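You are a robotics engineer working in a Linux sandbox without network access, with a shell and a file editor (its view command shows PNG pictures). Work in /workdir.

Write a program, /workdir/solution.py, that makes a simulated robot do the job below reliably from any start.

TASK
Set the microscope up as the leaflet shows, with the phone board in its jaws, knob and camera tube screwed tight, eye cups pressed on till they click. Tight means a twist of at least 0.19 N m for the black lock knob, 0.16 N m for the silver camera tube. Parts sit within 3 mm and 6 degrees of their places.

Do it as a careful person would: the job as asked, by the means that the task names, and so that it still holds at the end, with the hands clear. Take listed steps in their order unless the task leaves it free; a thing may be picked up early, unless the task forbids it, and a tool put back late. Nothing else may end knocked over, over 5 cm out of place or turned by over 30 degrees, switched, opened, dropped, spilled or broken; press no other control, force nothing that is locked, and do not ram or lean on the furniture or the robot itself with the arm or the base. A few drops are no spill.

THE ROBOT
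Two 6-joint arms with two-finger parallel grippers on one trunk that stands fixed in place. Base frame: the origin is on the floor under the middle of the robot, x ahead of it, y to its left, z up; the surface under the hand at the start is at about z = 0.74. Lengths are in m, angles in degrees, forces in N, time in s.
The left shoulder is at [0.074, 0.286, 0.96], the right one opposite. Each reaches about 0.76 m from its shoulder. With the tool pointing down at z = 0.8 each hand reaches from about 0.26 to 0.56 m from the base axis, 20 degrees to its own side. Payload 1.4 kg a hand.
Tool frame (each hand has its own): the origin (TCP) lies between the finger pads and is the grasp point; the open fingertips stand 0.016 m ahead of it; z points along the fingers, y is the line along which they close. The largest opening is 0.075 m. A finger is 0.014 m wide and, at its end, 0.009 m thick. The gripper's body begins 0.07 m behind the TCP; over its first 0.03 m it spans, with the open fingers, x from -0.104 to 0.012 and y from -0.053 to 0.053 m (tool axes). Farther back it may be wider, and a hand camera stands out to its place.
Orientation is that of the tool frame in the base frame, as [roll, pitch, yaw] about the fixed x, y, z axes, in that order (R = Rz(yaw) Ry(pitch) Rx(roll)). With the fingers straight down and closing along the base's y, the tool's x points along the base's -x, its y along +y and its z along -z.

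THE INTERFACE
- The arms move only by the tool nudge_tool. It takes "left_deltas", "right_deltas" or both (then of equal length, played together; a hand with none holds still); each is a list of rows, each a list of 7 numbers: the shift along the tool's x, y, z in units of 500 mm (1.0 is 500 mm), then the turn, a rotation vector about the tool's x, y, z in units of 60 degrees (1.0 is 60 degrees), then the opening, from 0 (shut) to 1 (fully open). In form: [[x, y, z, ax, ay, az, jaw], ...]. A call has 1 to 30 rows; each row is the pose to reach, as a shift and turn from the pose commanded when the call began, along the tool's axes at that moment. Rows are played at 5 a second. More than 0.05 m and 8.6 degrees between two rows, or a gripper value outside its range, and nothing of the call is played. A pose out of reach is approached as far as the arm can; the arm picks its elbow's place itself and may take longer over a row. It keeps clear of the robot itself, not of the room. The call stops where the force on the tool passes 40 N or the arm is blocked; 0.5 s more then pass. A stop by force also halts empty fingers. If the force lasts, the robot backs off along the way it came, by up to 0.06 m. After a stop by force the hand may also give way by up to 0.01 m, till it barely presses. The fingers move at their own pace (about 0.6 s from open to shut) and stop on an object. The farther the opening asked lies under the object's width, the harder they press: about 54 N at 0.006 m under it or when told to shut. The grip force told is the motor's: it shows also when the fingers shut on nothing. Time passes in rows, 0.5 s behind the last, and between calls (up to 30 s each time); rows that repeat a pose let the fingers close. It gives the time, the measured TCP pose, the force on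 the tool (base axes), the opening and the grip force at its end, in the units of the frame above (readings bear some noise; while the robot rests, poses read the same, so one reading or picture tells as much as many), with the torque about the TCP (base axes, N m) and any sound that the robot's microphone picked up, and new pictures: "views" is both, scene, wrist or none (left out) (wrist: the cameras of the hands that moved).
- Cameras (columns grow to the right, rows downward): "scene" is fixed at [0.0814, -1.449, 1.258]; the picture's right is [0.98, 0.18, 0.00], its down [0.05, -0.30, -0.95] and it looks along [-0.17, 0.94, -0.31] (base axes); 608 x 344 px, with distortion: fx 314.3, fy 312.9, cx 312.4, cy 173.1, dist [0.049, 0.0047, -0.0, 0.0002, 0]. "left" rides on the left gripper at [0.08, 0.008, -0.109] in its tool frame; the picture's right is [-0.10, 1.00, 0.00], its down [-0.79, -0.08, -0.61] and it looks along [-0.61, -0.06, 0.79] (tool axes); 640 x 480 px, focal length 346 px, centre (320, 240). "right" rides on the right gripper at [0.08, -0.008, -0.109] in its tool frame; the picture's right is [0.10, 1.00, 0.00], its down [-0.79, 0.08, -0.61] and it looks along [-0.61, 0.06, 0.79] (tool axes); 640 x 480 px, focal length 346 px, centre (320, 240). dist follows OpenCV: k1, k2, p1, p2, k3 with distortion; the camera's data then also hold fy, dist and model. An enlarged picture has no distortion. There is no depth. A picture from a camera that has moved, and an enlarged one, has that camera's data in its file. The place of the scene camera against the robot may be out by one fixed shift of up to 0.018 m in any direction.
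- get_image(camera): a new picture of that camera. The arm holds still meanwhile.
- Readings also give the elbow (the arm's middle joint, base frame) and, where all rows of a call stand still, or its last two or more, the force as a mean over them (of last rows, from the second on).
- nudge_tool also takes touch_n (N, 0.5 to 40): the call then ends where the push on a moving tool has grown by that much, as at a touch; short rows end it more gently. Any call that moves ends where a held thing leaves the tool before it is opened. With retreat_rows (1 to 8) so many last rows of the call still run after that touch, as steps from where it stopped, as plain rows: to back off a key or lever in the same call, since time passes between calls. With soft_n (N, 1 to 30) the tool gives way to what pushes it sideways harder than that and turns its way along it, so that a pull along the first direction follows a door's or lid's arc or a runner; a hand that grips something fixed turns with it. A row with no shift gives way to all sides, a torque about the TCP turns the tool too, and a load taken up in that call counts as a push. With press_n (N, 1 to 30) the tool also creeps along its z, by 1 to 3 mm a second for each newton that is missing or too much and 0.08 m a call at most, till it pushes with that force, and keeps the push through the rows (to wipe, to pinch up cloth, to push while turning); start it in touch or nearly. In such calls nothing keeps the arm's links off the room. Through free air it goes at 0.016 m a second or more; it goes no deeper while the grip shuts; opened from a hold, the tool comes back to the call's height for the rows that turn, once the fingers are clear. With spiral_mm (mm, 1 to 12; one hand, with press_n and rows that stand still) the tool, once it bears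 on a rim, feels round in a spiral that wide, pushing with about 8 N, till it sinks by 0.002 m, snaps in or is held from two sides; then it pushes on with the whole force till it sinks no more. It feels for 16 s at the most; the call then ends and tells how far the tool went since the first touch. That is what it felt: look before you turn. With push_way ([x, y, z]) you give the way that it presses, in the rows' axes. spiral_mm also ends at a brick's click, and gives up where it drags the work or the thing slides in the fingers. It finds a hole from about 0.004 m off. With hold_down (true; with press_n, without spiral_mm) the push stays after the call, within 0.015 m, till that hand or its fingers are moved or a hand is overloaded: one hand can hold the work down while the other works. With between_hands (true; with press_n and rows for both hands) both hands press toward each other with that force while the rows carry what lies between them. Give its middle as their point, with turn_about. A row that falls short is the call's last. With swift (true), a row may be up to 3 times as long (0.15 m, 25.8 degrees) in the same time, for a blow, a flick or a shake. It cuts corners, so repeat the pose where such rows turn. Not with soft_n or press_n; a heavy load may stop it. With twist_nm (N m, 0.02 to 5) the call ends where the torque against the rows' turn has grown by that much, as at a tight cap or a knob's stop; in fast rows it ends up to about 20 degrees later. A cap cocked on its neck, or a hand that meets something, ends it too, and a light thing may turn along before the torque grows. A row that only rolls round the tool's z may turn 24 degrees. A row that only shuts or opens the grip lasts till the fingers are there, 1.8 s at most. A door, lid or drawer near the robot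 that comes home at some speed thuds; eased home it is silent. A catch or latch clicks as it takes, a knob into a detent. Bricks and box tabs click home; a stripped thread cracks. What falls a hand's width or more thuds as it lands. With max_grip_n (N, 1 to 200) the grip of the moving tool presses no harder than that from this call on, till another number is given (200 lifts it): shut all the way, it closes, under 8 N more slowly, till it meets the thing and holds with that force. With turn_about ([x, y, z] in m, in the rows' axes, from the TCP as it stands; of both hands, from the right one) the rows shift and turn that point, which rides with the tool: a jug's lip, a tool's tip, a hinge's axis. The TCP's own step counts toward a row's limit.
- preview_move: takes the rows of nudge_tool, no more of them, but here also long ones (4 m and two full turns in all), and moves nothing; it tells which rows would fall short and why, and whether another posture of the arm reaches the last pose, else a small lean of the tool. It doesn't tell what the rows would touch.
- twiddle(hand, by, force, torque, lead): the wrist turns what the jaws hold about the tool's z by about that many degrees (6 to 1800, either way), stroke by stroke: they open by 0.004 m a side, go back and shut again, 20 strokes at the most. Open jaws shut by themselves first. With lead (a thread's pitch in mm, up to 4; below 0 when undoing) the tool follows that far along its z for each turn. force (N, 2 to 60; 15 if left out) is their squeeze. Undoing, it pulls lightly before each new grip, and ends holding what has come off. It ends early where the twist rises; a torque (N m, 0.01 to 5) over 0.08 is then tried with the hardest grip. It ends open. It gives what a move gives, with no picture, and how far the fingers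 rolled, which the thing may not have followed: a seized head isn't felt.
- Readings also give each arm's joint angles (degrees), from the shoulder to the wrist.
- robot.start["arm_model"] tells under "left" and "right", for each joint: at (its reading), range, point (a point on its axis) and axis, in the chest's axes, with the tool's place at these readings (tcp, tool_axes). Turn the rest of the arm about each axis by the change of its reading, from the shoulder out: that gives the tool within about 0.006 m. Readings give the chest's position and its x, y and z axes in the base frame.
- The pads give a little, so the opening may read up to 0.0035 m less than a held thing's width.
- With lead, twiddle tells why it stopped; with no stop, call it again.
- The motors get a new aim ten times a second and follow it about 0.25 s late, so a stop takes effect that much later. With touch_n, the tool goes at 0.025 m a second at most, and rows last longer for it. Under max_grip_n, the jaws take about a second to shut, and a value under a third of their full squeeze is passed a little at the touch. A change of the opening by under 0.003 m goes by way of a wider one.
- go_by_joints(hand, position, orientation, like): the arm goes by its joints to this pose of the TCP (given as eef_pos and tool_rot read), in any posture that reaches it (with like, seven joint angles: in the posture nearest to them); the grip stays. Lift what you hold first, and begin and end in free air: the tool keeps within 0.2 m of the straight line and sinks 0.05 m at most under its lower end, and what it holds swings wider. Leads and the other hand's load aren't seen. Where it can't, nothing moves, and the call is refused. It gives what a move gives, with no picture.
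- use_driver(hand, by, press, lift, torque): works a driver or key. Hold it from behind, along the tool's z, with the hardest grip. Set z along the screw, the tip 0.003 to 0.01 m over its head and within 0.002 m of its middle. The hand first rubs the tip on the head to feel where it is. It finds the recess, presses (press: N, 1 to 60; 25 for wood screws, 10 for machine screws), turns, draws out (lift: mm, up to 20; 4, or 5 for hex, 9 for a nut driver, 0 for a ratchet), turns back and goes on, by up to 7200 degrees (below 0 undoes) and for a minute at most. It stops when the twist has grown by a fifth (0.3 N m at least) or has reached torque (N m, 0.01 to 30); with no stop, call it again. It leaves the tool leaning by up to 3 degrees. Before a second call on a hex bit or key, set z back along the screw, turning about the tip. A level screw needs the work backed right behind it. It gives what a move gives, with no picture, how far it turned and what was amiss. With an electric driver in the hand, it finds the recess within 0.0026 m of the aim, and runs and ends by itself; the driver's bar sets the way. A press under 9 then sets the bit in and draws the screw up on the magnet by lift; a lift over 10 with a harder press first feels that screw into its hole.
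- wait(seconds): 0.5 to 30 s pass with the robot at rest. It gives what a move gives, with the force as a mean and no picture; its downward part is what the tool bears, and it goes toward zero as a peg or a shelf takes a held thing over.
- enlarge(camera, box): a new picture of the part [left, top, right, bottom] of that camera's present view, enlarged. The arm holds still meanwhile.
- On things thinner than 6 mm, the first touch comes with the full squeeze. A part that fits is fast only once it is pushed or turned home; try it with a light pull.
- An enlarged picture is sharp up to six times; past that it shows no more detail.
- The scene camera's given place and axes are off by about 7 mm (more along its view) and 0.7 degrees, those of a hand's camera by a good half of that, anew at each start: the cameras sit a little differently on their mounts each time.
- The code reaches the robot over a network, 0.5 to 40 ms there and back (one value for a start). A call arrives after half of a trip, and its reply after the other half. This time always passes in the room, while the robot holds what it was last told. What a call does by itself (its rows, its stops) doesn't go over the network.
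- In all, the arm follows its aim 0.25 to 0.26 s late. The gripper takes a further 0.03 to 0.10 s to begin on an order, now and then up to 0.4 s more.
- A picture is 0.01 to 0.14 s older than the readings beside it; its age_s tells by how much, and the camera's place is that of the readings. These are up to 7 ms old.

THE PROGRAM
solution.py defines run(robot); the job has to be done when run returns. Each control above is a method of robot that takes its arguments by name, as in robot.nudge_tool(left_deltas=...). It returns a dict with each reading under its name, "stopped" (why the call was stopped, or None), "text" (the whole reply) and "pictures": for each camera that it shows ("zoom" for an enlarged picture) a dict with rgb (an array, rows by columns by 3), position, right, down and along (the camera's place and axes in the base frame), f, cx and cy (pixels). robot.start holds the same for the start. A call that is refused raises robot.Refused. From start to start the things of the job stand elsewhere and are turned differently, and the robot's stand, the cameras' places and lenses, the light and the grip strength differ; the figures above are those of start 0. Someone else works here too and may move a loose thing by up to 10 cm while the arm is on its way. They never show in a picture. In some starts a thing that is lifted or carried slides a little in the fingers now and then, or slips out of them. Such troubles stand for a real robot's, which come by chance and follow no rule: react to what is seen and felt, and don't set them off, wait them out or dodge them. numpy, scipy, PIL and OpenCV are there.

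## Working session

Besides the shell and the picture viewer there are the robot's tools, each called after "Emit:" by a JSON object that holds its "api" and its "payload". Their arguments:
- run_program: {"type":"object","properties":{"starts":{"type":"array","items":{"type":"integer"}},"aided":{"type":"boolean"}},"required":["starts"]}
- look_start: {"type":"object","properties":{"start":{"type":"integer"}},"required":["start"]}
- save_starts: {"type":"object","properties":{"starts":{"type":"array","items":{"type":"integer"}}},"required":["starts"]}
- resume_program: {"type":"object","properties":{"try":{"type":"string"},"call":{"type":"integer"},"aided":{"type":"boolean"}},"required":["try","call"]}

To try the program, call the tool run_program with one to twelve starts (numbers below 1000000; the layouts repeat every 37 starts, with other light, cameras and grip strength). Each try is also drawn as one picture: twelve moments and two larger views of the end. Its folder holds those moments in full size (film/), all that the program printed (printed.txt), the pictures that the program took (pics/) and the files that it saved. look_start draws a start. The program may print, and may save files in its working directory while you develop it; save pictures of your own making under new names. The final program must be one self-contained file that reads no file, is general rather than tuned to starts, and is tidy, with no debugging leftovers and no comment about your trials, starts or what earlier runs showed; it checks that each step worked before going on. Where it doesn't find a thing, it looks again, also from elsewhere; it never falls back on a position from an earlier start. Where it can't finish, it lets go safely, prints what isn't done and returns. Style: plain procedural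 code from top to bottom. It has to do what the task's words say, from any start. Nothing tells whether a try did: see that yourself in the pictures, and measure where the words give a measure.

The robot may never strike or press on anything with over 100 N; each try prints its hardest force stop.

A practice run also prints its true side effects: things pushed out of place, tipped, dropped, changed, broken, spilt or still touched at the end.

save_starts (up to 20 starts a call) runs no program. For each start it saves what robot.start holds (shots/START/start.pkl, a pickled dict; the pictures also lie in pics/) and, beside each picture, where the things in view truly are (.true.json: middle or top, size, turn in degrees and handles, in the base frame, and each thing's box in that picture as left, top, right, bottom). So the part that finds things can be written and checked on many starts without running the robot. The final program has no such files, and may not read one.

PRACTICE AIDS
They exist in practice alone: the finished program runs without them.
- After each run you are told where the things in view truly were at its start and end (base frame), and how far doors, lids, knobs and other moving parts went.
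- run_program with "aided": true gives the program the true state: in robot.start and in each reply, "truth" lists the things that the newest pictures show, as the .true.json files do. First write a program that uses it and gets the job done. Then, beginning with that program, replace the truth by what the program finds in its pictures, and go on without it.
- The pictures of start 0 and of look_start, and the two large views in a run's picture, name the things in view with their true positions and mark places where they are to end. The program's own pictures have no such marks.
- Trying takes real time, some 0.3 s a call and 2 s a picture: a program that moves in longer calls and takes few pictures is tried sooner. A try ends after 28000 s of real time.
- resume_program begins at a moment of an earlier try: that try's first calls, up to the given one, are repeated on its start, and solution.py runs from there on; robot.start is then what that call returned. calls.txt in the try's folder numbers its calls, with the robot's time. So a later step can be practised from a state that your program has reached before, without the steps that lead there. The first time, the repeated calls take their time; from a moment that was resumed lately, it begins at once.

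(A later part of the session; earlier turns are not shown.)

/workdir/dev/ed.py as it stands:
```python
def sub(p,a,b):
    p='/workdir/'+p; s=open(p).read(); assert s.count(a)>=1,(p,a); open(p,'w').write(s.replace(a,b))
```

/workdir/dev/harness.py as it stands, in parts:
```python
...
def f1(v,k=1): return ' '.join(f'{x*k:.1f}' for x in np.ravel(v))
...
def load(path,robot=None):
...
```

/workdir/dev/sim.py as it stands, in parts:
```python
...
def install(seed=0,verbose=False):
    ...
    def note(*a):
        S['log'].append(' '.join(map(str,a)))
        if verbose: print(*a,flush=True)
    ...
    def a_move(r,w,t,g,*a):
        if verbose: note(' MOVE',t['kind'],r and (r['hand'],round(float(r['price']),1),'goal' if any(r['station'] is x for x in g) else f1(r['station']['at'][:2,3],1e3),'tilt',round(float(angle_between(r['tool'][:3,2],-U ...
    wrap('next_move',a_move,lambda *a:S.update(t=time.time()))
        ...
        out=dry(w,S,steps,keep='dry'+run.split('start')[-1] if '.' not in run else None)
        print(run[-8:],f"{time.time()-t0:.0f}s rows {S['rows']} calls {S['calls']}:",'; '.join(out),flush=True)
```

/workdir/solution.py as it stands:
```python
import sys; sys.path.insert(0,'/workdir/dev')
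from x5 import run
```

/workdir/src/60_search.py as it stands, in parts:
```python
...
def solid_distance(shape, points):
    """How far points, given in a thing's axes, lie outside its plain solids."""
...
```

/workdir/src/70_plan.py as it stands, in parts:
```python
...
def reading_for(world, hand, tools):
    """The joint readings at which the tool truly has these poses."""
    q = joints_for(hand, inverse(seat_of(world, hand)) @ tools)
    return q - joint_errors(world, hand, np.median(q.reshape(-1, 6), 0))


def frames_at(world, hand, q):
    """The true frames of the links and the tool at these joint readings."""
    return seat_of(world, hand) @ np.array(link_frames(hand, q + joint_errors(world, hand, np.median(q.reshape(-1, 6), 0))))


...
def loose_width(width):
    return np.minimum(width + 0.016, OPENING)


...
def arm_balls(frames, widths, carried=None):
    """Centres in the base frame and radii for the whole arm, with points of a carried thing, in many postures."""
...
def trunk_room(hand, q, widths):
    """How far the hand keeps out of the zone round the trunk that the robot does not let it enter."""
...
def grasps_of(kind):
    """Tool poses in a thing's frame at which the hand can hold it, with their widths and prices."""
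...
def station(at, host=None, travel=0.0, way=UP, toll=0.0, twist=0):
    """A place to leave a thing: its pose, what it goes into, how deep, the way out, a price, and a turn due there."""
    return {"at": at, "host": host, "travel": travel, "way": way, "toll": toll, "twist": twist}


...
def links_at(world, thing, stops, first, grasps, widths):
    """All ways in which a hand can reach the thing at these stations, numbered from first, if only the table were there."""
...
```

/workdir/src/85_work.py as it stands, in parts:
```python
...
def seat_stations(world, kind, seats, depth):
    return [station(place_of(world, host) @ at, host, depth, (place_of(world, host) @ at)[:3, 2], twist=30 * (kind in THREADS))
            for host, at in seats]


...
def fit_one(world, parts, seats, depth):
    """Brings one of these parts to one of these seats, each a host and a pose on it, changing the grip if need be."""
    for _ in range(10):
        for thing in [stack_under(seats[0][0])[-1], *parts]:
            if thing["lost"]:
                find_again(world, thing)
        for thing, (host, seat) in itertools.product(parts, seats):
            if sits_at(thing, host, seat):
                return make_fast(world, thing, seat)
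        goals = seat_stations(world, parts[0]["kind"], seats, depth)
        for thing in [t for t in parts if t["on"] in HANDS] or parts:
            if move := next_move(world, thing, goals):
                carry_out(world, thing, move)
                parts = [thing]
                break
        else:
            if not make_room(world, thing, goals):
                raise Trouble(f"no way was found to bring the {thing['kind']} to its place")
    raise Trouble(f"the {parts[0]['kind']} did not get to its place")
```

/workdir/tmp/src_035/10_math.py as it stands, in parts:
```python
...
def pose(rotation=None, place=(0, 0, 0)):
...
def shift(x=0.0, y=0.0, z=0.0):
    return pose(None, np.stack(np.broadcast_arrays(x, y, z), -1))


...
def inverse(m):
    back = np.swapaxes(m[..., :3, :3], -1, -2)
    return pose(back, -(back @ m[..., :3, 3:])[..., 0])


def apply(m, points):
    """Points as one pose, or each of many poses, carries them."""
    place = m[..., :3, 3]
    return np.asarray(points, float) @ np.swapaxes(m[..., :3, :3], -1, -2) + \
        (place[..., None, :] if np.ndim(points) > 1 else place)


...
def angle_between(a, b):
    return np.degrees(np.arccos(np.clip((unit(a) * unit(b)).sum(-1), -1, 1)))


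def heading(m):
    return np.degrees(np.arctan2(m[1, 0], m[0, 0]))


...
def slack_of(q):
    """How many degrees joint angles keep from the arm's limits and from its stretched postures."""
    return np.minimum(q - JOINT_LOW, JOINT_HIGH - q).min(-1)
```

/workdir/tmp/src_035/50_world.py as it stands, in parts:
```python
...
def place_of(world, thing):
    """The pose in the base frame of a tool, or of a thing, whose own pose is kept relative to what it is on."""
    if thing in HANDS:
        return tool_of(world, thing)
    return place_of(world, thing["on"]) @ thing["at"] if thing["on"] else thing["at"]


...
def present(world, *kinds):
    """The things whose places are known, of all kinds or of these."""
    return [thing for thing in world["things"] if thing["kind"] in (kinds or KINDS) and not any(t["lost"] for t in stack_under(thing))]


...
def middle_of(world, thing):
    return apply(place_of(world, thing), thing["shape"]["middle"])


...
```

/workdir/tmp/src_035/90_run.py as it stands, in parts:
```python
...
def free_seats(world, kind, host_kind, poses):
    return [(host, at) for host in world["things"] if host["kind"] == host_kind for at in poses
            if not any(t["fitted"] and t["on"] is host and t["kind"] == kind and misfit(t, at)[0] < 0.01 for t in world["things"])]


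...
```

```bash
cd /workdir && python - <<'EOF'
import sys; sys.path.insert(0,'dev')
from ed import sub
sub('src/85_work.py','''    for _ in range(10):
        for thing in [stack_under''','''    for _ in range(24):
        for thing in [stack_under''')
sub('dev/sim.py',"if verbose: note(' MOVE'","if verbose: sys.stdout.write(' '.join(map(str,(' MOVE'")
sub('dev/sim.py',"""f'{time.time()-S["t"]:.1f}s')""","""f'{time.time()-S["t"]:.1f}s\\n'))).replace("'",''))""")
sub('dev/sim.py',"print(run[-8:],","print(run.split('start')[-1],")
EOF
cat > dev/why.py <<'EOF'
"""why.py STATE STEP : why is there no move"""
import sys; sys.path.insert(0,'/workdir/dev')
from harness import *
from collections import Counter
def blockers(w,thing,hand,stops,L):
    outs=np.array([stops[k]['way']*(stops[k]['travel']+.02) for k in L['stop']]); c=Counter()
    wide=np.where([stops[k]['host'] is not None for k in L['stop']],L['width']+.008,loose_width(L['width']))
    bad={}
    for name,P,least in (('at',L['tool'],.0015),('out',pose(None,outs)@L['tool'],.005),('back',L['tool']@shift(z=-BACK_OFF),.005)):
        q=reading_for(w,hand,P); bad['lim']=bad.get('lim',False)|(slack_of(q)<2); bad['trunk']=bad.get('trunk',False)|(3*trunk_room(hand,q,wide)<least)
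        C,r=arm_balls(frames_at(w,hand,q),wide); bad['table']=bad.get('table',False)|((C[...,2]-TABLE-r).min(1)<least)
        for t in present(w):
            if t is not thing: bad[t['kind']]=bad.get(t['kind'],False)|((solid_distance(t['shape'],apply(inverse(place_of(w,t)),C))-r).min(1)<least)
    return Counter('+'.join(k for k in bad if bad[k][i]) or 'ok' for i in range(len(L))).most_common(40)
def why(w,step):
    kind=step[0]; goals=seat_stations(w,kind,free_seats(w,*step[:3]),step[3]*MM)
    for thing in [t for t in w['things'] if t['kind']==kind and not t['fitted']]:
        print(kind,f1(middle_of(w,thing),1e3),'tilt',f1(angle_between(place_of(w,thing)[:3,2],UP)),'yaw',f1(heading(place_of(w,thing))),'base',f1(present(w,'base')[0]['at'][:2,3],1e3),f1(heading(present(w,'base')[0]['at'])))
        g,wd,gp=grasps_of(kind); stops=[station(place_of(w,thing),travel=thing['sunk'])]+goals
        L=np.concatenate(links_at(w,thing,stops,0,g,wd))
        for s in range(len(stops)):
            for h,hand in enumerate(HANDS):
                l=L[(L['stop']==s)&(L['hand']==h)]
                if len(l):
                    b=blockers(w,thing,hand,stops,l); b=sorted(b,key=lambda x:(x[0]!='ok',x[0].count('+'),-x[1]))[:6]
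                    print('  stop',s,hand,len(l),' '.join(f'{k}:{v}' for k,v in b))
if __name__=='__main__':
    for a in sys.argv[1:]:
        s,i=a.split(':'); w=load(f'/workdir/tmp/dry{s}_{i}.pkl' if '/' not in s else s)[1]; why(w,STEPS[int(i)])
EOF
python dev/why.py 3:3 3:8 7:12 0:2 0:3 7:5; (python dev/sim.py 034_start1 034_start4 034_start5 034_start6 > tmp/o1.txt 2>&1 & python dev/sim.py 034_start8 034_start9 034_start10 017_start2 > tmp/o2.txt 2>&1 ) & sleep 1
```

```text
lamp 283.4 269.4 749.1 tilt 89.3 yaw 39.0 base 405.0 -48.6 -89.1
  stop 0 left 51 ok:2 tray:12 table:5 table+tray:30 table+eyepiece:2
  stop 0 right 10 table+tray:10
  stop 1 left 52 ok:40 base:9 table+base:3
  stop 1 right 140 ok:99 body:12 base:11 arm:3 arm+knob:8 table+base:2
  stop 2 left 89 ok:77 base:9 lim:1 table+base:2
  stop 2 right 78 ok:67 base:9 table+base:2
lamp 345.3 479.9 748.7 tilt 88.9 yaw -11.5 base 405.0 -48.6 -89.1
  stop 0 left 87 ok:37 table:28 eyepiece:6 lim:2 table+eyepiece:12 lim+table:2
  stop 1 left 52 ok:40 base:9 table+base:3
  stop 1 right 140 ok:99 body:12 base:11 arm:3 arm+knob:8 table+base:2
  stop 2 left 89 ok:77 base:9 lim:1 table+base:2
  stop 2 right 78 ok:67 base:9 table+base:2
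body 586.2 -97.9 802.1 tilt 0.1 yaw 6.3 base 405.0 -48.6 -89.1
  stop 1 left 51 ok:30 lim:21
  stop 1 right 73 ok:51 lim:22
cup 372.7 412.0 747.3 tilt 0.2 yaw -16.7 base 455.9 -134.1 -88.3
  stop 0 left 578 ok:378 table:174 box:2 tray:2 lim:2 table+box:5
  stop 1 left 807 ok:613 lim:193 lim+eyepiece:1
  stop 1 right 1043 ok:833 lim:107 eyepiece:53 camera+eyepiece:20 lim+eyepiece:1 body+camera+eyepiece:11
  stop 2 left 439 ok:329 eyepiece:40 lim:24 camera+eyepiece:15 lim+eyepiece:10 body+eyepiece:3
  stop 2 right 1074 ok:866 lim:108 eyepiece:74 lim+eyepiece:24 lim+camera:1 lim+body+eyepiece:1
cup 659.7 -60.2 747.6 tilt 0.4 yaw -17.0 base 455.9 -134.1 -88.3
  stop 0 right 23 base+knob+camera:1 table+base+knob+camera+eyepiece:1 base+sleeve+arm+knob+camera:1 base+column+sleeve+arm+knob+camera:2 base+lamp+column+sleeve+arm+camera:1 base+lamp+sleeve+arm+knob+tube+camera:2
  stop 1 left 806 ok:613 lim:192 lim+eyepiece:1
  stop 1 right 1041 ok:833 lim:105 eyepiece:53 camera+eyepiece:20 lim+eyepiece:1 body+camera+eyepiece:11
  stop 2 left 439 ok:329 eyepiece:40 lim:24 camera+eyepiece:15 lim+eyepiece:10 body+eyepiece:3
  stop 2 right 1073 ok:866 lim:107 eyepiece:74 lim+eyepiece:24 lim+camera:1 lim+body+eyepiece:1
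board 339.8 -420.9 754.0 tilt 0.2 yaw -117.7 base 424.4 -120.1 -91.3
  stop 0 right 84 ok:19 body:23 stand:7 table:1 table+stand:9 stand+body:9
  stop 1 left 34 ok:14 plate:17 tray:1 tray+plate:1 table+tray+plate+jaw:1
  stop 1 right 98 ok:8 jaw:14 body:10 plate:4 plate+jaw:16 plate+body:13
lamp 510.2 254.8 748.9 tilt 90.1 yaw -98.6 base 424.4 -120.1 -91.3
  stop 0 left 48 ok:25 table:17 lim:2 lamp:1 table+lamp:2 lim+table:1
  stop 1 left 25 ok:7 base:10 lim:6 table+base:2
  stop 1 right 159 ok:88 sleeve:33 base:14 lim:6 table+sleeve:3 lim+base:2
  stop 2 left 69 ok:45 eyepiece:12 base+eyepiece:9 table+base+eyepiece:3
  stop 2 right 122 ok:65 eyepiece:12 base:6 base+jaw:11 base+eyepiece:9 table+base+eyepiece:3
lamp 328.4 324.8 748.9 tilt 90.7 yaw 117.2 base 424.4 -120.1 -91.3
  stop 0 left 29 body:12 table+body:4 trunk+body:4 trunk+table+body:8 lim+trunk+table+body:1
  stop 1 left 25 ok:7 base:10 lim:6 table+base:2
  stop 1 right 159 ok:88 sleeve:33 base:14 lim:6 table+sleeve:3 lim+base:2
  stop 2 left 69 ok:45 eyepiece:12 base+eyepiece:9 table+base+eyepiece:3
  stop 2 right 122 ok:65 eyepiece:12 base:6 base+jaw:11 base+eyepiece:9 table+base+eyepiece:3
sleeve 659.8 -147.8 764.2 tilt 0.1 yaw 153.9 base 455.9 -134.1 -88.3
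  stop 0 right 19 body:5 table+body:2 base+lamp+column:10 table+base+lamp+column:2
  stop 1 left 50 ok:16 lim:13 lamp:5 board:1 tray+lamp:5 plate+board:5
  stop 1 right 153 ok:33 lim:16 body:16 column:8 board:1 lim+column:50
```

```bash
cd /workdir; ps aux | grep -c sim.py; echo; cat tmp/o1.txt | tail -80; echo ------; cat tmp/o2.txt | tail -80; wc -l src/*.py dev/*.py
```

```text
3

------
   164 src/10_math.py
   113 src/20_mesh.py
   118 src/30_parts.py
    89 src/35_kinds.py
   218 src/40_fit.py
   233 src/50_world.py
   292 src/60_search.py
   353 src/70_plan.py
   214 src/80_move.py
   447 src/85_work.py
    51 src/90_run.py
     4 dev/build.py
    27 dev/c1.py
    30 dev/c2.py
    15 dev/c3.py
    13 dev/c4.py
    15 dev/crop.py
     2 dev/ed.py
    42 dev/ev.py
   104 dev/harness.py
    66 dev/k.py
    30 dev/kin0.py
    27 dev/lay.py
    15 dev/lg.py
    68 dev/lib.py
    32 dev/m1.py
    78 dev/m2.py
    71 dev/m3.py
    46 dev/meas.py
    16 dev/mock.py
    23 dev/sheet.py
    28 dev/show.py
    73 dev/sim.py
    56 dev/survey0.py
    29 dev/why.py
    86 dev/x1.py
    17 dev/x2.py
    22 dev/x3.py
    22 dev/x4.py
    17 dev/x5.py
  3366 total
```

```bash
cd /workdir; cat src/70_plan.py
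```

```text
# ----------------------------------------------------------------------------------------------
# Planning: room for the arm, ways through the air, grasps, and stops on the way to change the grip
# ----------------------------------------------------------------------------------------------

OPENING = 0.075
PARK = np.array([-62.0, -38.0, 135.0, 22.0, 90.0, 0.0])
TRUNK = [block(125, 430, 0, 835, "black"), drum(35, 835, 1700, "black", mm(-30))] + \
    [drum(42, 835, 990, "black", mm(48, y)) for y in (300, -300)]
# Balls (link, x, y, z, radius) that enclose the arm, the gripper's body and the camera.
ARM_BALLS = [(1, 0, 0, z, 55) for z in (130, 200, 264)] + [(2, x, 0, 60, 50) for x in (60, 120, 180, 245)] + \
    [(4, 0, 0, z, 42) for z in (0, 35)] + [(6, -44, 0, z, 40) for z in (-130, -105)] + \
    [(6, x, y, -82, 24) for x in (-84, -58, -32, -7) for y in (-38, -13, 13, 38)] + \
    [(6, x, y, -66, 6) for x in (-101, 9) for y in (-54, 54)] + [(6, 80, 0, -114, 28), (6, 50, 0, -122, 20), (6, 20, 0, -125, 20)]
# The room that a finger takes up: at each z of the tool, how far back along x it reaches and how thick it is.
FINGER_STEPS = ((16.3, -7, 7), (10, -7, 8), (4.6, -36, 9), (-4, -36, 9), (-13.3, -51, 15), (-23, -51, 16), (-33.7, -74, 21), (-48, -88, 22), (-60, -88, 22))
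# Where the fingers may close on a thing: a pose between them whose y is the line of closing, the width and a price.
ACROSS = turn("z", 90)
GRIPS = {
    "plate": [(mm(z=8), 56, 0)],
    "jaw": [(mm(-3, 0, 19), 46, 0), (mm(z=15.5) @ ACROSS, 20, 0.2), (mm(-3, 0, 23) @ ACROSS, 14, 0.6)],
    "board": [(mm(-2, 0, 1.5), 36, 0)],
    "lamp": [(mm(z=z) @ line, 18, 0) for z in (38, 29) for line in (mm(), ACROSS)] + [(LAMP_HEAD @ mm(z=-7), 16, 0.8)],
    "column": [(mm(z=z) @ line, width, price) for z, price in ((122, 0), (85, 0.2)) for line, width in ((mm(), 24), (ACROSS, 30))],
    "sleeve": [(mm(z=36), 40, 0), (mm(z=36) @ ACROSS, 46, 0)],
    "arm": [(mm(z=38), 40.2, 0), (mm(0, -38, 10) @ ACROSS, 30, 0.3)],
    "knob": [(mm(z=13), 36.6, 0)],
    "body": [(mm(0, y, z) @ ACROSS, 56, 0.025 * y) for y, z in ((0, 72), (10, 72), (22, 72), (29, 76))],
    "tube": [(mm(z=21), 33.8, 0)],
    "camera": [(mm(z=41), 42, 0)],
    "eyepiece": [(mm(z=38), 30, 0)],
    "cup": [(mm(z=11), 34, 0)],
}
BACK_OFF = 0.045
NEVER = 1e3
# A way to have a thing at a station: with which hand and grasp, whether that is the present hold, and if its room is checked.
LINK = np.dtype([("stop", int), ("hand", int), ("grasp", int), ("tool", float, (4, 4)), ("width", float), ("price", float),
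                 ("held", bool), ("sure", bool)])


def reading_for(world, hand, tools):
    """The joint readings at which the tool truly has these poses."""
    q = joints_for(hand, inverse(seat_of(world, hand)) @ tools)
    return q - joint_errors(world, hand, np.median(q.reshape(-1, 6), 0))


def frames_at(world, hand, q):
    """The true frames of the links and the tool at these joint readings."""
    return seat_of(world, hand) @ np.array(link_frames(hand, q + joint_errors(world, hand, np.median(q.reshape(-1, 6), 0))))


def held_by(world, hand):
    return next((thing for thing in world["things"] if thing["on"] == hand), None)


def loose_width(width):
    return np.minimum(width + 0.016, OPENING)


@functools.cache
def finger_points():
    """Points on the skin of the shut fingers, and to which side each goes as they open."""
    points = np.array([(x, y, z) for z, back, thick in FINGER_STEPS for y in (0.6, thick)
                       for x in np.linspace(back, 6.5, int((6.5 - back) / 15) + 2)]) * MM
    return np.vstack([points, points * [1, -1, 1]]), np.repeat([[0, 0.5, 0], [0, -0.5, 0]], len(points), 0)


def hand_balls(widths):
    """Centres in the tool's frame and radii of all that moves with the tool, at each of these openings."""
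    points, sides = finger_points()
    balls = np.array([b[1:] for b in ARM_BALLS if b[0] == 6]) * MM
    centres = np.vstack([points, balls[:, :3]]) + np.reshape(widths, (-1, 1, 1)) * np.vstack([sides, 0 * balls[:, :3]])
    return centres, np.r_[np.clip(-0.06 * points[:, 2], 0, 0.003), balls[:, 3] + 0.003]


def arm_balls(frames, widths, carried=None):
    """Centres in the base frame and radii for the whole arm, with points of a carried thing, in many postures."""
    centres, radii = hand_balls(widths)
    links = [b for b in ARM_BALLS if b[0] < 6]
    parts = [apply(frames[b[0]], np.array([b[1:4]]) * MM) for b in links] + [apply(frames[6], centres)]
    radii = np.r_[[b[4] * MM + 0.005 for b in links], radii]
    if carried is not None:
        parts.append(apply(frames[6], carried))
        radii = np.r_[radii, np.zeros(len(carried))]
    return np.concatenate(parts, 1), radii


def trunk_room(hand, q, widths):
    """How far the hand keeps out of the zone round the trunk that the robot does not let it enter."""
    frames = np.array(link_frames(hand, q))
    room, some = np.full(len(q), 0.1), np.flatnonzero(frames[6, :, 0, 3] < 0.4)
    centres, radii = hand_balls(np.broadcast_to(widths, len(q))[some])
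    distances = solid_distance({"solids": [piece["solid"] for piece in TRUNK]}, apply(frames[6, some], centres))
    room[some] = (distances - np.maximum(radii + 0.032, 0.042)).min(1, initial=0.1)
    return room


def room_at(world, hand, q, widths, without=None, carried=None, far=0.04, other_at=PARK):
    """How far the arm keeps from everything in each of many postures, up to far."""
    centres, radii = arm_balls(frames_at(world, hand, q), widths, carried)
    spots, sizes = centres.reshape(-1, 3), np.tile(radii, len(q))
    room = np.minimum(spots[:, 2] - world["floor"] - sizes, far)
    low, high = np.float32(spots.T - sizes - far), np.float32(spots.T + sizes + far)

    def within(points, margin=0.0):
        (x0, y0, _), (x1, y1, z1) = np.float32(points.min(0) - margin), np.float32(points.max(0) + margin)
        return np.flatnonzero((low[2] < z1) & (high[0] > x0) & (low[0] < x1) & (high[1] > y0) & (low[1] < y1))

    others, other_radii = arm_balls(frames_at(world, HANDS[hand == "left"], other_at[None]), OPENING)
    near = within(others[0], 0.11)
    for centre, size in zip(others[0, other_radii > 0.03], other_radii[other_radii > 0.03]) if len(near) else ():
        room[near] = np.minimum(room[near], norm(spots[near] - centre) - sizes[near] - size - 0.05)
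    for thing in present(world):
        if thing is not without and thing["on"] not in HANDS:
            at, shape = place_of(world, thing), thing["shape"]
            near = within(apply(at, shape["corners"]))
            if len(near):
                room[near] = np.minimum(room[near], solid_distance(shape, apply(inverse(at), spots[near])) - sizes[near])
    trunk = trunk_room(hand, q, widths)
    return np.minimum(room.reshape(len(q), -1).min(1), np.where(trunk > 0, 3 * trunk, trunk))


def carried_points(world, hand):
    thing = held_by(world, hand)
    return thing and apply(thing["at"], thing["shape"]["skin"][:150])


def rows_between(hand, a, b, step=0.03, angle=6.5):
    """Postures on the straight line in joint space from one posture to another, a row's length apart."""
    tools = forward(hand, np.linspace(a, b, 13))
    steps = inverse(tools[:-1]) @ tools[1:]
    count = 12 * max(norm(steps[:, :3, 3]).max() / step, angle_of(steps).max() / angle)
    return np.linspace(a, b, int(count) + 2)[1:]


def find_route(world, hand, goal):
    """Rows from the present posture to the goal by way of two raised postures, with as much room as can be had."""
    start, width, carried = world[hand]["read"], world[hand]["width"], carried_points(world, hand)
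    width = max(width, world[hand]["jaw"] * OPENING)
    room_for = functools.partial(room_at, world, hand, widths=width, carried=carried, other_at=world[HANDS[hand == "left"]]["read"])
    ends = room_for(np.array([start, goal]))
    tips = forward(hand, np.array([start, goal]))[:, :3, 3]

    def leg(a, b):
        if np.abs(a - b).max() < 0.01:
            return 0.0
        q = rows_between(hand, a, b, 0.012, 4)
        gone = norm(forward(hand, q)[:, None, :3, 3] - tips)
        room = room_for(q)
        wanted = np.minimum((ends - 0.002 + 0.25 * gone).min(1), 0.035)
        return len(q) + 4e3 * max((wanted - room).max(), 0) + NEVER * (room < np.minimum(wanted, 0.008) - 0.003).any()

    usual = np.array([(0, -up, fold, up - fold, 0, 0) for up, fold in
                      ((0, 0), (5, 0), (12, 0), (25, 0), (40, 15), (65, 30), (0, -15), (-10, -40))])
    varied = np.random.default_rng(0).normal([0, -8, -18, 10, 0, 0], [12, 14, 18, 20, 15, 25], (32, 6))
    best = (NEVER, None)
    for lifts in (usual, np.vstack([usual, varied])):
        outs, ins = (np.clip(q + lifts, np.minimum(JOINT_LOW + 4, q), np.maximum(JOINT_HIGH - 4, q)) for q in (start, goal))
        firsts, lasts = [leg(start, q) for q in outs], [leg(q, goal) for q in ins]
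        for least, i, j in sorted((firsts[i] + lasts[j], i, j) for i in range(len(lifts)) for j in range(len(lifts)))[:150]:
            if least + len(rows_between(hand, outs[i], ins[j], 0.012, 4)) < best[0]:
                best = min(best, (least + leg(outs[i], ins[j]), [start, outs[i], ins[j], goal]), key=lambda pair: pair[0])
        if best[1]:
            return np.vstack([goal[None][:0]] + [rows_between(hand, a, b) for a, b in zip(best[1], best[1][1:]) if np.abs(a - b).max() > 0.01])
    return None


@functools.cache
def grasps_of(kind):
    """Tool poses in a thing's frame at which the hand can hold it, with their widths and prices."""
    tools, widths, prices = [], [], []
    for grip, width, price in GRIPS[kind]:
        for flip in (0, 180)[:1 + (KINDS[kind][1] == 1)]:
            for short, extra in ((0, 0), (5, 0.15), (9, 0.4), (11.5, 0.7), (13.5, 1.2)):
                tools.append(grip @ turn("z", flip) @ turn("y", np.arange(0, 360, 7.5)) @ mm(z=-short))
                widths += [width * MM] * 48
                prices += [price + extra] * 48
    tools, widths, prices = np.concatenate(tools), np.array(widths), np.array(prices)
    rooms = []
    for back, opening in ((0, widths), (0, loose_width(widths)), (0.015, loose_width(widths)), (0.03, loose_width(widths))):
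        centres, radii = hand_balls(opening)
        radii[:len(finger_points()[0])] = 0
        rooms.append((solid_distance(shape_of(kind), apply(tools @ shift(z=-back), centres)) - radii).min(1))
    room = np.min(rooms[1:], 0)
    free = (rooms[0] > 0) & (room > 0.0035)
    return tools[free], widths[free], (prices + np.maximum(1.4 - 200 * room, 0))[free]


def station(at, host=None, travel=0.0, way=UP, toll=0.0, twist=0):
    """A place to leave a thing: its pose, what it goes into, how deep, the way out, a price, and a turn due there."""
    return {"at": at, "host": host, "travel": travel, "way": way, "toll": toll, "twist": twist}


def posture_price(world, hand, tools, mass, least_slack):
    """A price for tool poses by how near they bring the arm to its limits and how far they lean under this load."""
    q = reading_for(world, hand, tools)
    slack = slack_of(q)
    price = 3 / np.maximum(slack, 0.5) + 0.6 * (1 + tools[..., 2, 2]) + 0.012 * np.maximum(55 - q[..., 2], 0)
    strain = mass * norm(tools[..., :2, 2])
    price += 10 * strain ** 2 + NEVER * (strain > 0.46)
    for failed in world[hand]["failures"]:
        price += 5 * np.exp(-(norm(q - failed) / 12) ** 2) + np.exp(-(norm(q - failed) / 40) ** 2)
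    return np.where(slack > least_slack, price, NEVER)


def links_at(world, thing, stops, first, grasps, widths):
    """All ways in which a hand can reach the thing at these stations, numbered from first, if only the table were there."""
    poses = np.array([stop["at"] for stop in stops])[:, None] @ likenesses(thing["kind"])
    levels, which = np.unique(poses[..., 2, :].reshape(-1, 4).round(4), axis=0, return_inverse=True)
    heights = np.einsum("li,gij->lgj", levels, grasps)
    centres, radii = hand_balls(widths + 0.008)
    lowest = (np.einsum("lgi,gbi->lgb", heights[..., :3], centres) - radii).min(2) + heights[..., 3]
    spot, grasp = np.nonzero(((lowest > TABLE - 0.002) & (heights[..., 2] < 0.2))[which.ravel()])
    tools, links = poses.reshape(-1, 4, 4)[spot] @ grasps[grasp], []
    held = (thing["on"] in HANDS) & (grasp == len(grasps) - 1)
    for h, hand in enumerate(HANDS):
        some = np.flatnonzero(norm(tools[:, :3, 3] - shoulder_of(hand)[:3, 3]) < 0.8)
        if len(some):
            prices = posture_price(world, hand, tools[some], KINDS[thing["kind"]][2], np.where(held[some], 1.5, 3.5))
            some, prices = some[prices < NEVER], prices[prices < NEVER]
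            link = np.zeros(len(some), LINK)
            link["stop"], link["hand"], link["grasp"] = first + spot[some] // poses.shape[1], h, grasp[some]
            link["tool"], link["width"], link["price"], link["held"] = tools[some], widths[grasp[some]], prices, held[some]
            links.append(link)
    return links


def room_prices(world, thing, hand, stops, links):
    """Prices for how tight it is for the hand to come to these links' poses, to grip or let go, and to leave."""
    outs, twists, hosted = (np.array(v) for v in zip(*(
        (stop["way"] * (stop["travel"] + 0.02), stop["twist"], stop["host"] is not None) for stop in (stops[k] for k in links["stop"]))))
    tools, widths, lenience = links["tool"], links["width"], 0.002 * links["held"]
    wide = np.where(hosted, widths + 0.008, loose_width(widths))
    moves = [(tools, wide, 0.0015), (tools, widths - 0.0015, 0.0012), (pose(None, outs) @ tools, widths, 0.005),
             (tools @ shift(z=-BACK_OFF), wide, 0.005)]
    if twists.any():
        seats = np.array([stops[k]["at"] for k in links["stop"]])
        moves.append((seats @ turn("z", -twists) @ inverse(seats) @ tools, wide, 0.0015))
    prices = np.zeros(len(links))
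    for poses, openings, least in moves:
        some = np.flatnonzero(prices < NEVER)
        if len(some):
            q = reading_for(world, hand, poses[some])
            room = room_at(world, hand, q, openings[some], thing, far=0.012) + lenience[some]
            prices[some] += np.where((room > least) & (slack_of(q) > 2 - 600 * lenience[some]), 0.002 / np.maximum(room, 0.001) - 1 / 6, NEVER)
    return np.maximum(prices, 0)


def free_spots(world, thing):
    """The roomiest places on the table in front of each shoulder and between them."""
    spots = np.stack(np.meshgrid(np.arange(0.26, 0.62, 0.015), np.arange(-0.5, 0.46, 0.015), [TABLE + 0.003]), -1).reshape(-1, 3)
    room = np.full(len(spots), 0.08)
    for other in present(world):
        if other is not thing and other["on"] not in HANDS:
            room = np.minimum(room, solid_distance(other["shape"], apply(inverse(place_of(world, other)), spots)) - thing["shape"]["radius"])
    chosen = []
    for wish in ((0.36, -0.32), (0.5, -0.3), (0.34, -0.1), (0.34, 0.0), (0.5, 0.0), (0.34, 0.12), (0.36, 0.32), (0.5, 0.3)):
        best = (room - 0.2 * norm(spots[:, :2] - wish)).argmax()
        if room[best] > 0.006 and all(norm(spots[best] - spot) > 0.04 for spot in chosen):
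            chosen.append(spots[best])
    return np.array(chosen).reshape(-1, 3) * [1, 1, 0] + [0, 0, TABLE]


def resting_stations(world, thing):
    """Where a thing can be set down to take it anew: on free table, or in a free hole of the tray."""
    kind, stops = thing["kind"], []
    spins = turn("z", np.arange(0, 360 / KINDS[kind][1], 30))
    spots = free_spots(world, thing)
    for rest, firmness in zip(*rest_poses(kind)):
        if kind in TOP_HEAVY or rest[2, 2] > 0.999:
            stops += [station(pose(None, spot) @ spin @ rest, toll=2 + 10 / (firmness + 2)) for spot in spots for spin in spins]
    for tray in present(world, "tray"):
        for kinds, at, _, foot in TRAY_HOLES:
            seat = tray["at"] @ mm(*at, foot)
            if kind in kinds and kind in TOP_HEAVY and \
                    all(t in (thing, tray) or overlap(world, thing["shape"], seat, t) == 0 for t in present(world)):
                stops += [station(seat @ turn("z", spin), tray, (21 - foot) * MM, toll=4.5) for spin in (0, 90, 180, 270)]
    return stops


def least_prices(links, holds, at_stops, at_holds, tolls, grip_prices):
    """Spreads prices from stations to holds and from holds to stations; tolls are due on the way through either."""
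    for _ in range(5):
        np.minimum.at(at_holds, holds, (at_stops + tolls)[links["stop"]] + links["price"])
        np.minimum.at(at_stops, links["stop"], (at_holds + grip_prices)[holds] + links["price"])
    return at_stops, at_holds


def next_move(world, thing, goals, patience=5.0):
    """What to do next to bring a thing to one of the goals: hand, station, tool pose and width, or None.

    It is the first link of the cheapest chain of stations and holds. Only links that may matter are checked for room."""
    grasps, widths, grip_prices = grasps_of(thing["kind"])
    held = thing["on"] in HANDS
    if held:
        grasps, widths, grip_prices = np.vstack([grasps, inverse(thing["at"])[None]]), np.r_[widths, thing["width"]], np.r_[grip_prices, 0]
    stops, links, best = [], np.zeros(0, LINK), None
    for more in (lambda: [station(place_of(world, thing), travel=thing["sunk"])] + goals, lambda: resting_stations(world, thing)):
        added = more()
        if added:
            links = np.concatenate([links, *links_at(world, thing, added, len(stops), grasps, widths)])
        stops += added
        links = links[~(held & (links["stop"] == 0)) & (~links["held"] | (links["hand"] == (thing["on"] == "right")))]
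        tolls, batch = np.array([stop["toll"] for stop in stops]), 60
        tolls[:1 + len(goals)] = 0
        while len(links):
            holds, prices = links["hand"] * len(grasps) + links["grasp"], np.tile(grip_prices, 2)
            from_stops, from_holds, to_stops, to_holds = (np.full(n, NEVER) for n in (len(stops), len(prices)) * 2)
            from_stops[0], from_holds[holds[links["held"]]], to_stops[1:1 + len(goals)] = NEVER * held, 0, 0
            least_prices(links, holds, from_stops, from_holds, tolls, prices)
            least_prices(links, holds, to_stops, to_holds, tolls, prices)
            k = links["stop"]
            taking, leaving = from_stops[k] + to_holds[holds], from_holds[holds] + to_stops[k]
            totals = links["price"] + tolls[k] + prices[holds] + np.minimum(taking, leaving)
            order = np.argsort(totals)[:(totals < NEVER).sum()]
            if not len(order):
                break
            if links["sure"][totals < totals.min() + 1e-6].all():
                link = links[next(n for n in order if (links["held"][n] if held else k[n] == 0))]
                best = {"hand": HANDS[link["hand"]], "station": stops[link["stop"]], "tool": link["tool"], "width": link["width"], "price": totals.min()}
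                break
            unsure, batch = order[~links["sure"][order]], min(2 * batch, 1000)
            unsure = np.r_[unsure[k[unsure] <= len(goals)][:batch], unsure[k[unsure] > len(goals)][:batch // 2]]
            for h, hand in enumerate(HANDS):
                if len(some := unsure[links["hand"][unsure] == h]):
                    links["price"][some] += room_prices(world, thing, hand, stops, links[some])
            links["sure"][unsure] = True
            links = links[links["price"] < NEVER]
        if best and best["price"] < patience or not (links["stop"] > 0).any() or not (held or (links["stop"] == 0).any()):
            break
    return best


def bearing(hand, place):
    way = place - shoulder_of(hand)[:3, 3]
    return np.degrees(np.arctan2(way[1], way[0]))


def viewpoints(world, hand, target, distance, azimuth=None, tilt=20.0, roll=0.0):
    """Postures that show a point above the fingers in the hand's picture, the nearest to the wish first."""
    mount = mount_of(world, hand)
    azimuth = bearing(hand, target) if azimuth is None else azimuth
    far, around, lean, spin = (v.ravel() for v in np.meshgrid([1, 0.88, 0.76, 1.15], np.arange(-60, 61, 20.0),
                                                              np.arange(-10, 66, 5.0), [-40, -20, 0, 20, 40]))
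    cameras = pose(None, target) @ turn("z", azimuth + around) @ \
        turn("y", 180 - lean) @ turn("z", 90 + roll + spin) @ shift(z=-distance * far) @ turn("x", -20)
    q = reading_for(world, hand, cameras @ inverse(mount))
    price = 8 * np.abs(1 - far) + np.abs(around) / 40 + np.abs(lean - tilt) / 20 + np.abs(spin) / 40
    order = [k for k in np.argsort(price) if slack_of(q[k]) > 3][:120]
    if not order:
        return []
    return q[order][room_at(world, hand, q[order], world[hand]["width"], carried=carried_points(world, hand)) > 0.03]
```

```bash
cd /workdir; cat src/80_move.py; ps aux | grep sim.py
```

```text
# ----------------------------------------------------------------------------------------------
# Moving: rows are worked out in joint space, with the joints' friction and sag made up for
# ----------------------------------------------------------------------------------------------

SOFTNESS = np.array([0.75, 0.75, 0.75, 5.2, 5.4, 5.7])  # degrees that each joint yields to a N m


class Trouble(Exception):
    """A step did not go as it should."""


def hear(world, reply):
    world["clicked"] |= any(sound in str(reply.get("heard")) for sound in ("snap", "click"))
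    for hand in HANDS:
        note_joints(world, hand, joints_for(hand, tool_read(reply, hand)))
        world[hand].update(width=reply[hand + "_width"], torque=np.array(reply[hand + "_wrist_torque"]))
    return reply


def sag_of(world, hand, q):
    """By how many degrees the load in the hand pulls the joints down."""
    return SOFTNESS * (weight_torques(hand, q, world[hand]["load"]) - weight_torques(hand, q)) + world[hand]["droop"]


def lag_of(world, hand, q):
    """By how many degrees the joints trail their aims; their friction grows with the weight that they bear."""
    torques = np.abs(weight_torques(hand, q, world[hand]["load"]))
    return world[hand]["lag"] + np.array([0, 0.09, 0.1, 0, 0, 0]) * torques


def play(world, hand, aims, **options):
    """Sends the arm through these joint aims, one to a row; gives the last reply."""
    arm = world[hand]
    aims = np.vstack([arm["aim"], *aims])
    steps = inverse(forward(hand, aims[:-1])) @ forward(hand, aims[1:])
    pieces = np.int32(np.maximum(norm(steps[:, :3, 3]) / 0.046, angle_of(steps) / 8.2)) + 1
    aims = np.vstack([np.linspace(a, b, n + 1)[1:] for a, b, n in zip(aims, aims[1:], pieces)])
    while len(aims):
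        steps = inverse(forward(hand, arm["aim"])) @ forward(hand, aims[:30])
        count = max(1, int(np.cumprod(angle_of(steps) < 150).sum()))
        rows = np.c_[steps[:, :3, 3] / 0.5, Rotation.from_matrix(steps[:, :3, :3]).as_rotvec(degrees=True) / 60,
                     np.full(len(steps), arm["jaw"])]
        reply = hear(world, world["robot"].nudge_tool(**{hand + "_deltas": rows[:count].tolist()}, **options))
        if reply["stopped"]:
            for each in HANDS:
                world[each].update(aim=world[each]["read"] - sag_of(world, each, world[each]["read"]), adrift=True)
            break
        arm["aim"], aims = aims[count - 1], aims[count:]
    return reply


def jump(world, hand, q):
    """An absolute move to a posture near by. It sets the arm's aim anew, which is not known after a stop."""
    arm = world[hand]
    aim = q - sag_of(world, hand, q)
    tool = forward(hand, aim)
    try:
        hear(world, world["robot"].go_by_joints(
            hand=hand, position=tool[:3, 3].tolist(), like=np.insert(aim, 2, 0).tolist(),
            orientation=Rotation.from_matrix(tool[:3, :3]).as_euler("xyz", degrees=True).tolist()))
        arm.update(aim=aim, adrift=False)
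    except world["robot"].Refused:
        pass


def set_jaws(world, hand, width, **options):
    world[hand]["jaw"] = float(np.clip(width / OPENING, 0, 1))
    return play(world, hand, [world[hand]["aim"]] * 4, **options)


def travel(world, hand, goal):
    """Goes through free air to a posture, once the other arm is out of the way."""
    arm, other = world[hand], HANDS[hand == "left"]
    if goal is not PARK and np.abs(world[other]["read"] - PARK).max() > 5:
        travel(world, other, PARK)
        world[other]["adrift"] = True
    for attempt in range(3):
        rows = find_route(world, hand, goal)
        if rows is None:
            break
        if arm["adrift"] and len(rows):
            skipped = min(3 * attempt, len(rows) - 1)
            jump(world, hand, rows[skipped] if skipped else arm["read"])
            rows = rows[skipped:]
        rows = np.vstack([arm["read"], rows])
        if len(rows) > 3:
            rows = np.vstack([rows[0], 0.65 * rows[0] + 0.35 * rows[1], rows[1:-1], 0.35 * rows[-2] + 0.65 * rows[-1], rows[-1]])
        ahead = np.diff(rows, axis=0)
        aims = rows[1:] + lag_of(world, hand, goal) * np.clip(ahead / 0.1, -1, 1) * 0.7 - [sag_of(world, hand, q) for q in rows[1:]]
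        if len(aims):
            play(world, hand, aims)
        if not arm["adrift"]:
            learn_droop(arm, goal, 1)
            if np.abs(arm["read"] - goal).max() < 3:
                return
        arm["adrift"] = True
    arm["failures"].append(goal)
    raise Trouble("the arm found no free way")


def run_up(lag, aim, way):
    """Rows that back the joints off and bring them to their aim at a steady pace, which friction upsets least."""
    pace = np.array([0.2, 0.5, 0.5, 0.5, 0.5, 0.5])
    return [aim - way * back for back in [2 * lag + 3.2 * pace] * 2 + [2 * pace, pace, 0]]


def learn_lag(arm, goal, way):
    """After a move through free air: joints that fell short of their goal trail more than was thought."""
    if arm["load"][0] < 0.15:
        arm["lag"] += 0.12 * np.clip(way * (goal - arm["read"]), -0.5, 0.5)
    learn_droop(arm, goal, np.abs(way))


def learn_droop(arm, goal, moved):
    """With a heavy load, what these joints missed their goal by is mostly its doing."""
    mass = arm["load"][0]
    arm["droop"] = np.clip(arm["droop"] + min(mass, 0.5) * moved * (arm["read"] - goal), -4 * mass, 4 * mass)


def follow(world, hand, tools, from_afar=False, **options):
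    """Takes the tool truly through these poses, a row to each after the first."""
    arm, q = world[hand], reading_for(world, hand, tools)
    ways = np.sign(np.diff(q, axis=0)) * (np.ptp(q, axis=0) > 0.12)
    sag, lag = sag_of(world, hand, q[-1]), lag_of(world, hand, q[-1])
    lead = [q[0] + ways[0] * lag - sag]
    if from_afar:
        ways = np.where(ways == 0, 1, ways)
        lead = run_up(lag, q[0] + ways[0] * lag - sag, ways[0])
    lead = list(rows_between(hand, arm["aim"], lead[0], 0.02, 5)) + lead[1:]
    reply = play(world, hand, lead + list(q[1:] + ways * lag - sag), **options)
    if from_afar and not arm["load"][0]:
        learn_lag(arm, q[-1], ways[-1])
    return reply


def glide(world, hand, start, end, pace=0.006, from_afar=False, **options):
    """A straight move of the tool at so many metres a row, which slows down at its end."""
    twist = to_twist(inverse(start) @ end)
    step = 1 / max(norm(twist[:3]) / pace, np.degrees(norm(twist[3:])) / 3, 1)
    slow = min(step, 0.55 / (np.ptp(reading_for(world, hand, np.array([start, end])), axis=0).max() + 1e-6))
    parts = np.r_[np.linspace(0, 1 - 2 * slow, int(1 / step) + 2), 1 - slow, 1] if slow < 0.25 else np.linspace(0, 1, int(1 / slow) + 2)
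    return follow(world, hand, np.array([start @ from_twist(twist * part) for part in parts]), from_afar, **options)


def trim(world, hand, tool):
    """Moves the joints that are farthest from where they should be for this pose."""
    arm = world[hand]
    off = reading_for(world, hand, tool) - arm["read"]
    aim = arm["read"] + (off + np.sign(off) * lag_of(world, hand, arm["read"])) * (np.abs(off) > 0.2) - sag_of(world, hand, arm["read"])
    play(world, hand, [aim - 0.6 * off, aim])


def press(world, hand, touching, point, force):
    """From this posture, in which the tool or its load touches something, presses on a point with a force (N)."""
    torques = np.r_[force, np.cross(point, force)] @ joint_motions(hand, touching)[0]
    aim = touching + SOFTNESS * torques + np.clip(torques / 0.3, -1, 1) * lag_of(world, hand, touching)
    play(world, hand, np.linspace(world[hand]["aim"], aim - sag_of(world, hand, touching), 4)[1:])


def withdraw(world, hand, way, pace=0.008):
    """A straight move from where the tool stands by this shift in the base frame."""
    tool = tool_of(world, hand)
    return glide(world, hand, tool, pose(None, way) @ tool, pace)


def line_up(world, hand, tool, corners, way, play_left):
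    """Sets the other joints so that the shoulder alone will bring these points of the tool to their places.

    Gives the shoulder's reading for that and by how much the points will then miss across the way."""
    arm = world[hand]
    goal = reading_for(world, hand, tool)
    points = apply(tool, corners)
    motions = np.radians(joint_motions(hand, goal)[0])
    slopes = motions[:3] + np.cross(motions[3:].T, points[:, None]).transpose(0, 2, 1)
    centre = slopes.mean(0)
    sides = np.where(np.linalg.solve(motions, np.r_[-way, 0, 0, 0]) < 0, -1.0, 1.0)
    for attempt in range(9):
        off = arm["read"] - goal
        off[1] = 0
        off[1] = -(way @ centre @ off) / (way @ centre[:, 1])
        misses = slopes @ off
        miss = norm(misses - np.outer(misses @ way, way)).max()
        allowed = play_left * (1 + attempt / 8)
        if (miss < allowed and np.abs(off[3:]).max() < 0.8) or attempt == 8:
            return goal[1] + off[1], miss
        swing = norm(np.moveaxis(slopes - centre, 2, 0)).max(1) * np.abs(off)
        redo = np.r_[[False] * 3, ((swing > 0.5 * allowed) | (np.abs(off) > 0.6))[3:]]
        wrist = off[3:] * ~redo[3:]
        wanted = goal + np.r_[-np.linalg.solve(centre[:, :3], centre[:, 3:] @ wrist), wrist]
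        redo[[0, 2]] = np.abs(arm["read"] - wanted)[[0, 2]] * norm(centre.T)[[0, 2]] > 0.35 * allowed
        redo[0] |= not redo.any()
        lag = lag_of(world, hand, goal)
        aim = np.where(redo, wanted + sides * lag, arm["read"]) - sag_of(world, hand, goal)
        play(world, hand, run_up(lag, aim, sides * redo))
        learn_lag(arm, wanted, sides * redo)


def take_view(world, hand):
    arm = world[hand]
    reply = play(world, hand, [arm["aim"]] * 2, views="wrist")
    return dict(make_view(reply["pictures"][hand], camera_of(world, hand)), hand=hand, width=arm["width"], q=arm["read"])


def view_of(world, hand, target, *wish):
    """Goes to look at a place; gives a list with the picture, which is empty if the arm cannot see it."""
    for q in viewpoints(world, hand, np.array(target), *wish)[:2]:
        try:
            travel(world, hand, q)
            return [take_view(world, hand)]
        except Trouble:
            continue
    return []
agent     6458  0.0  0.0   4320  2680 ?        S    13:36   0:00 grep sim.py
```

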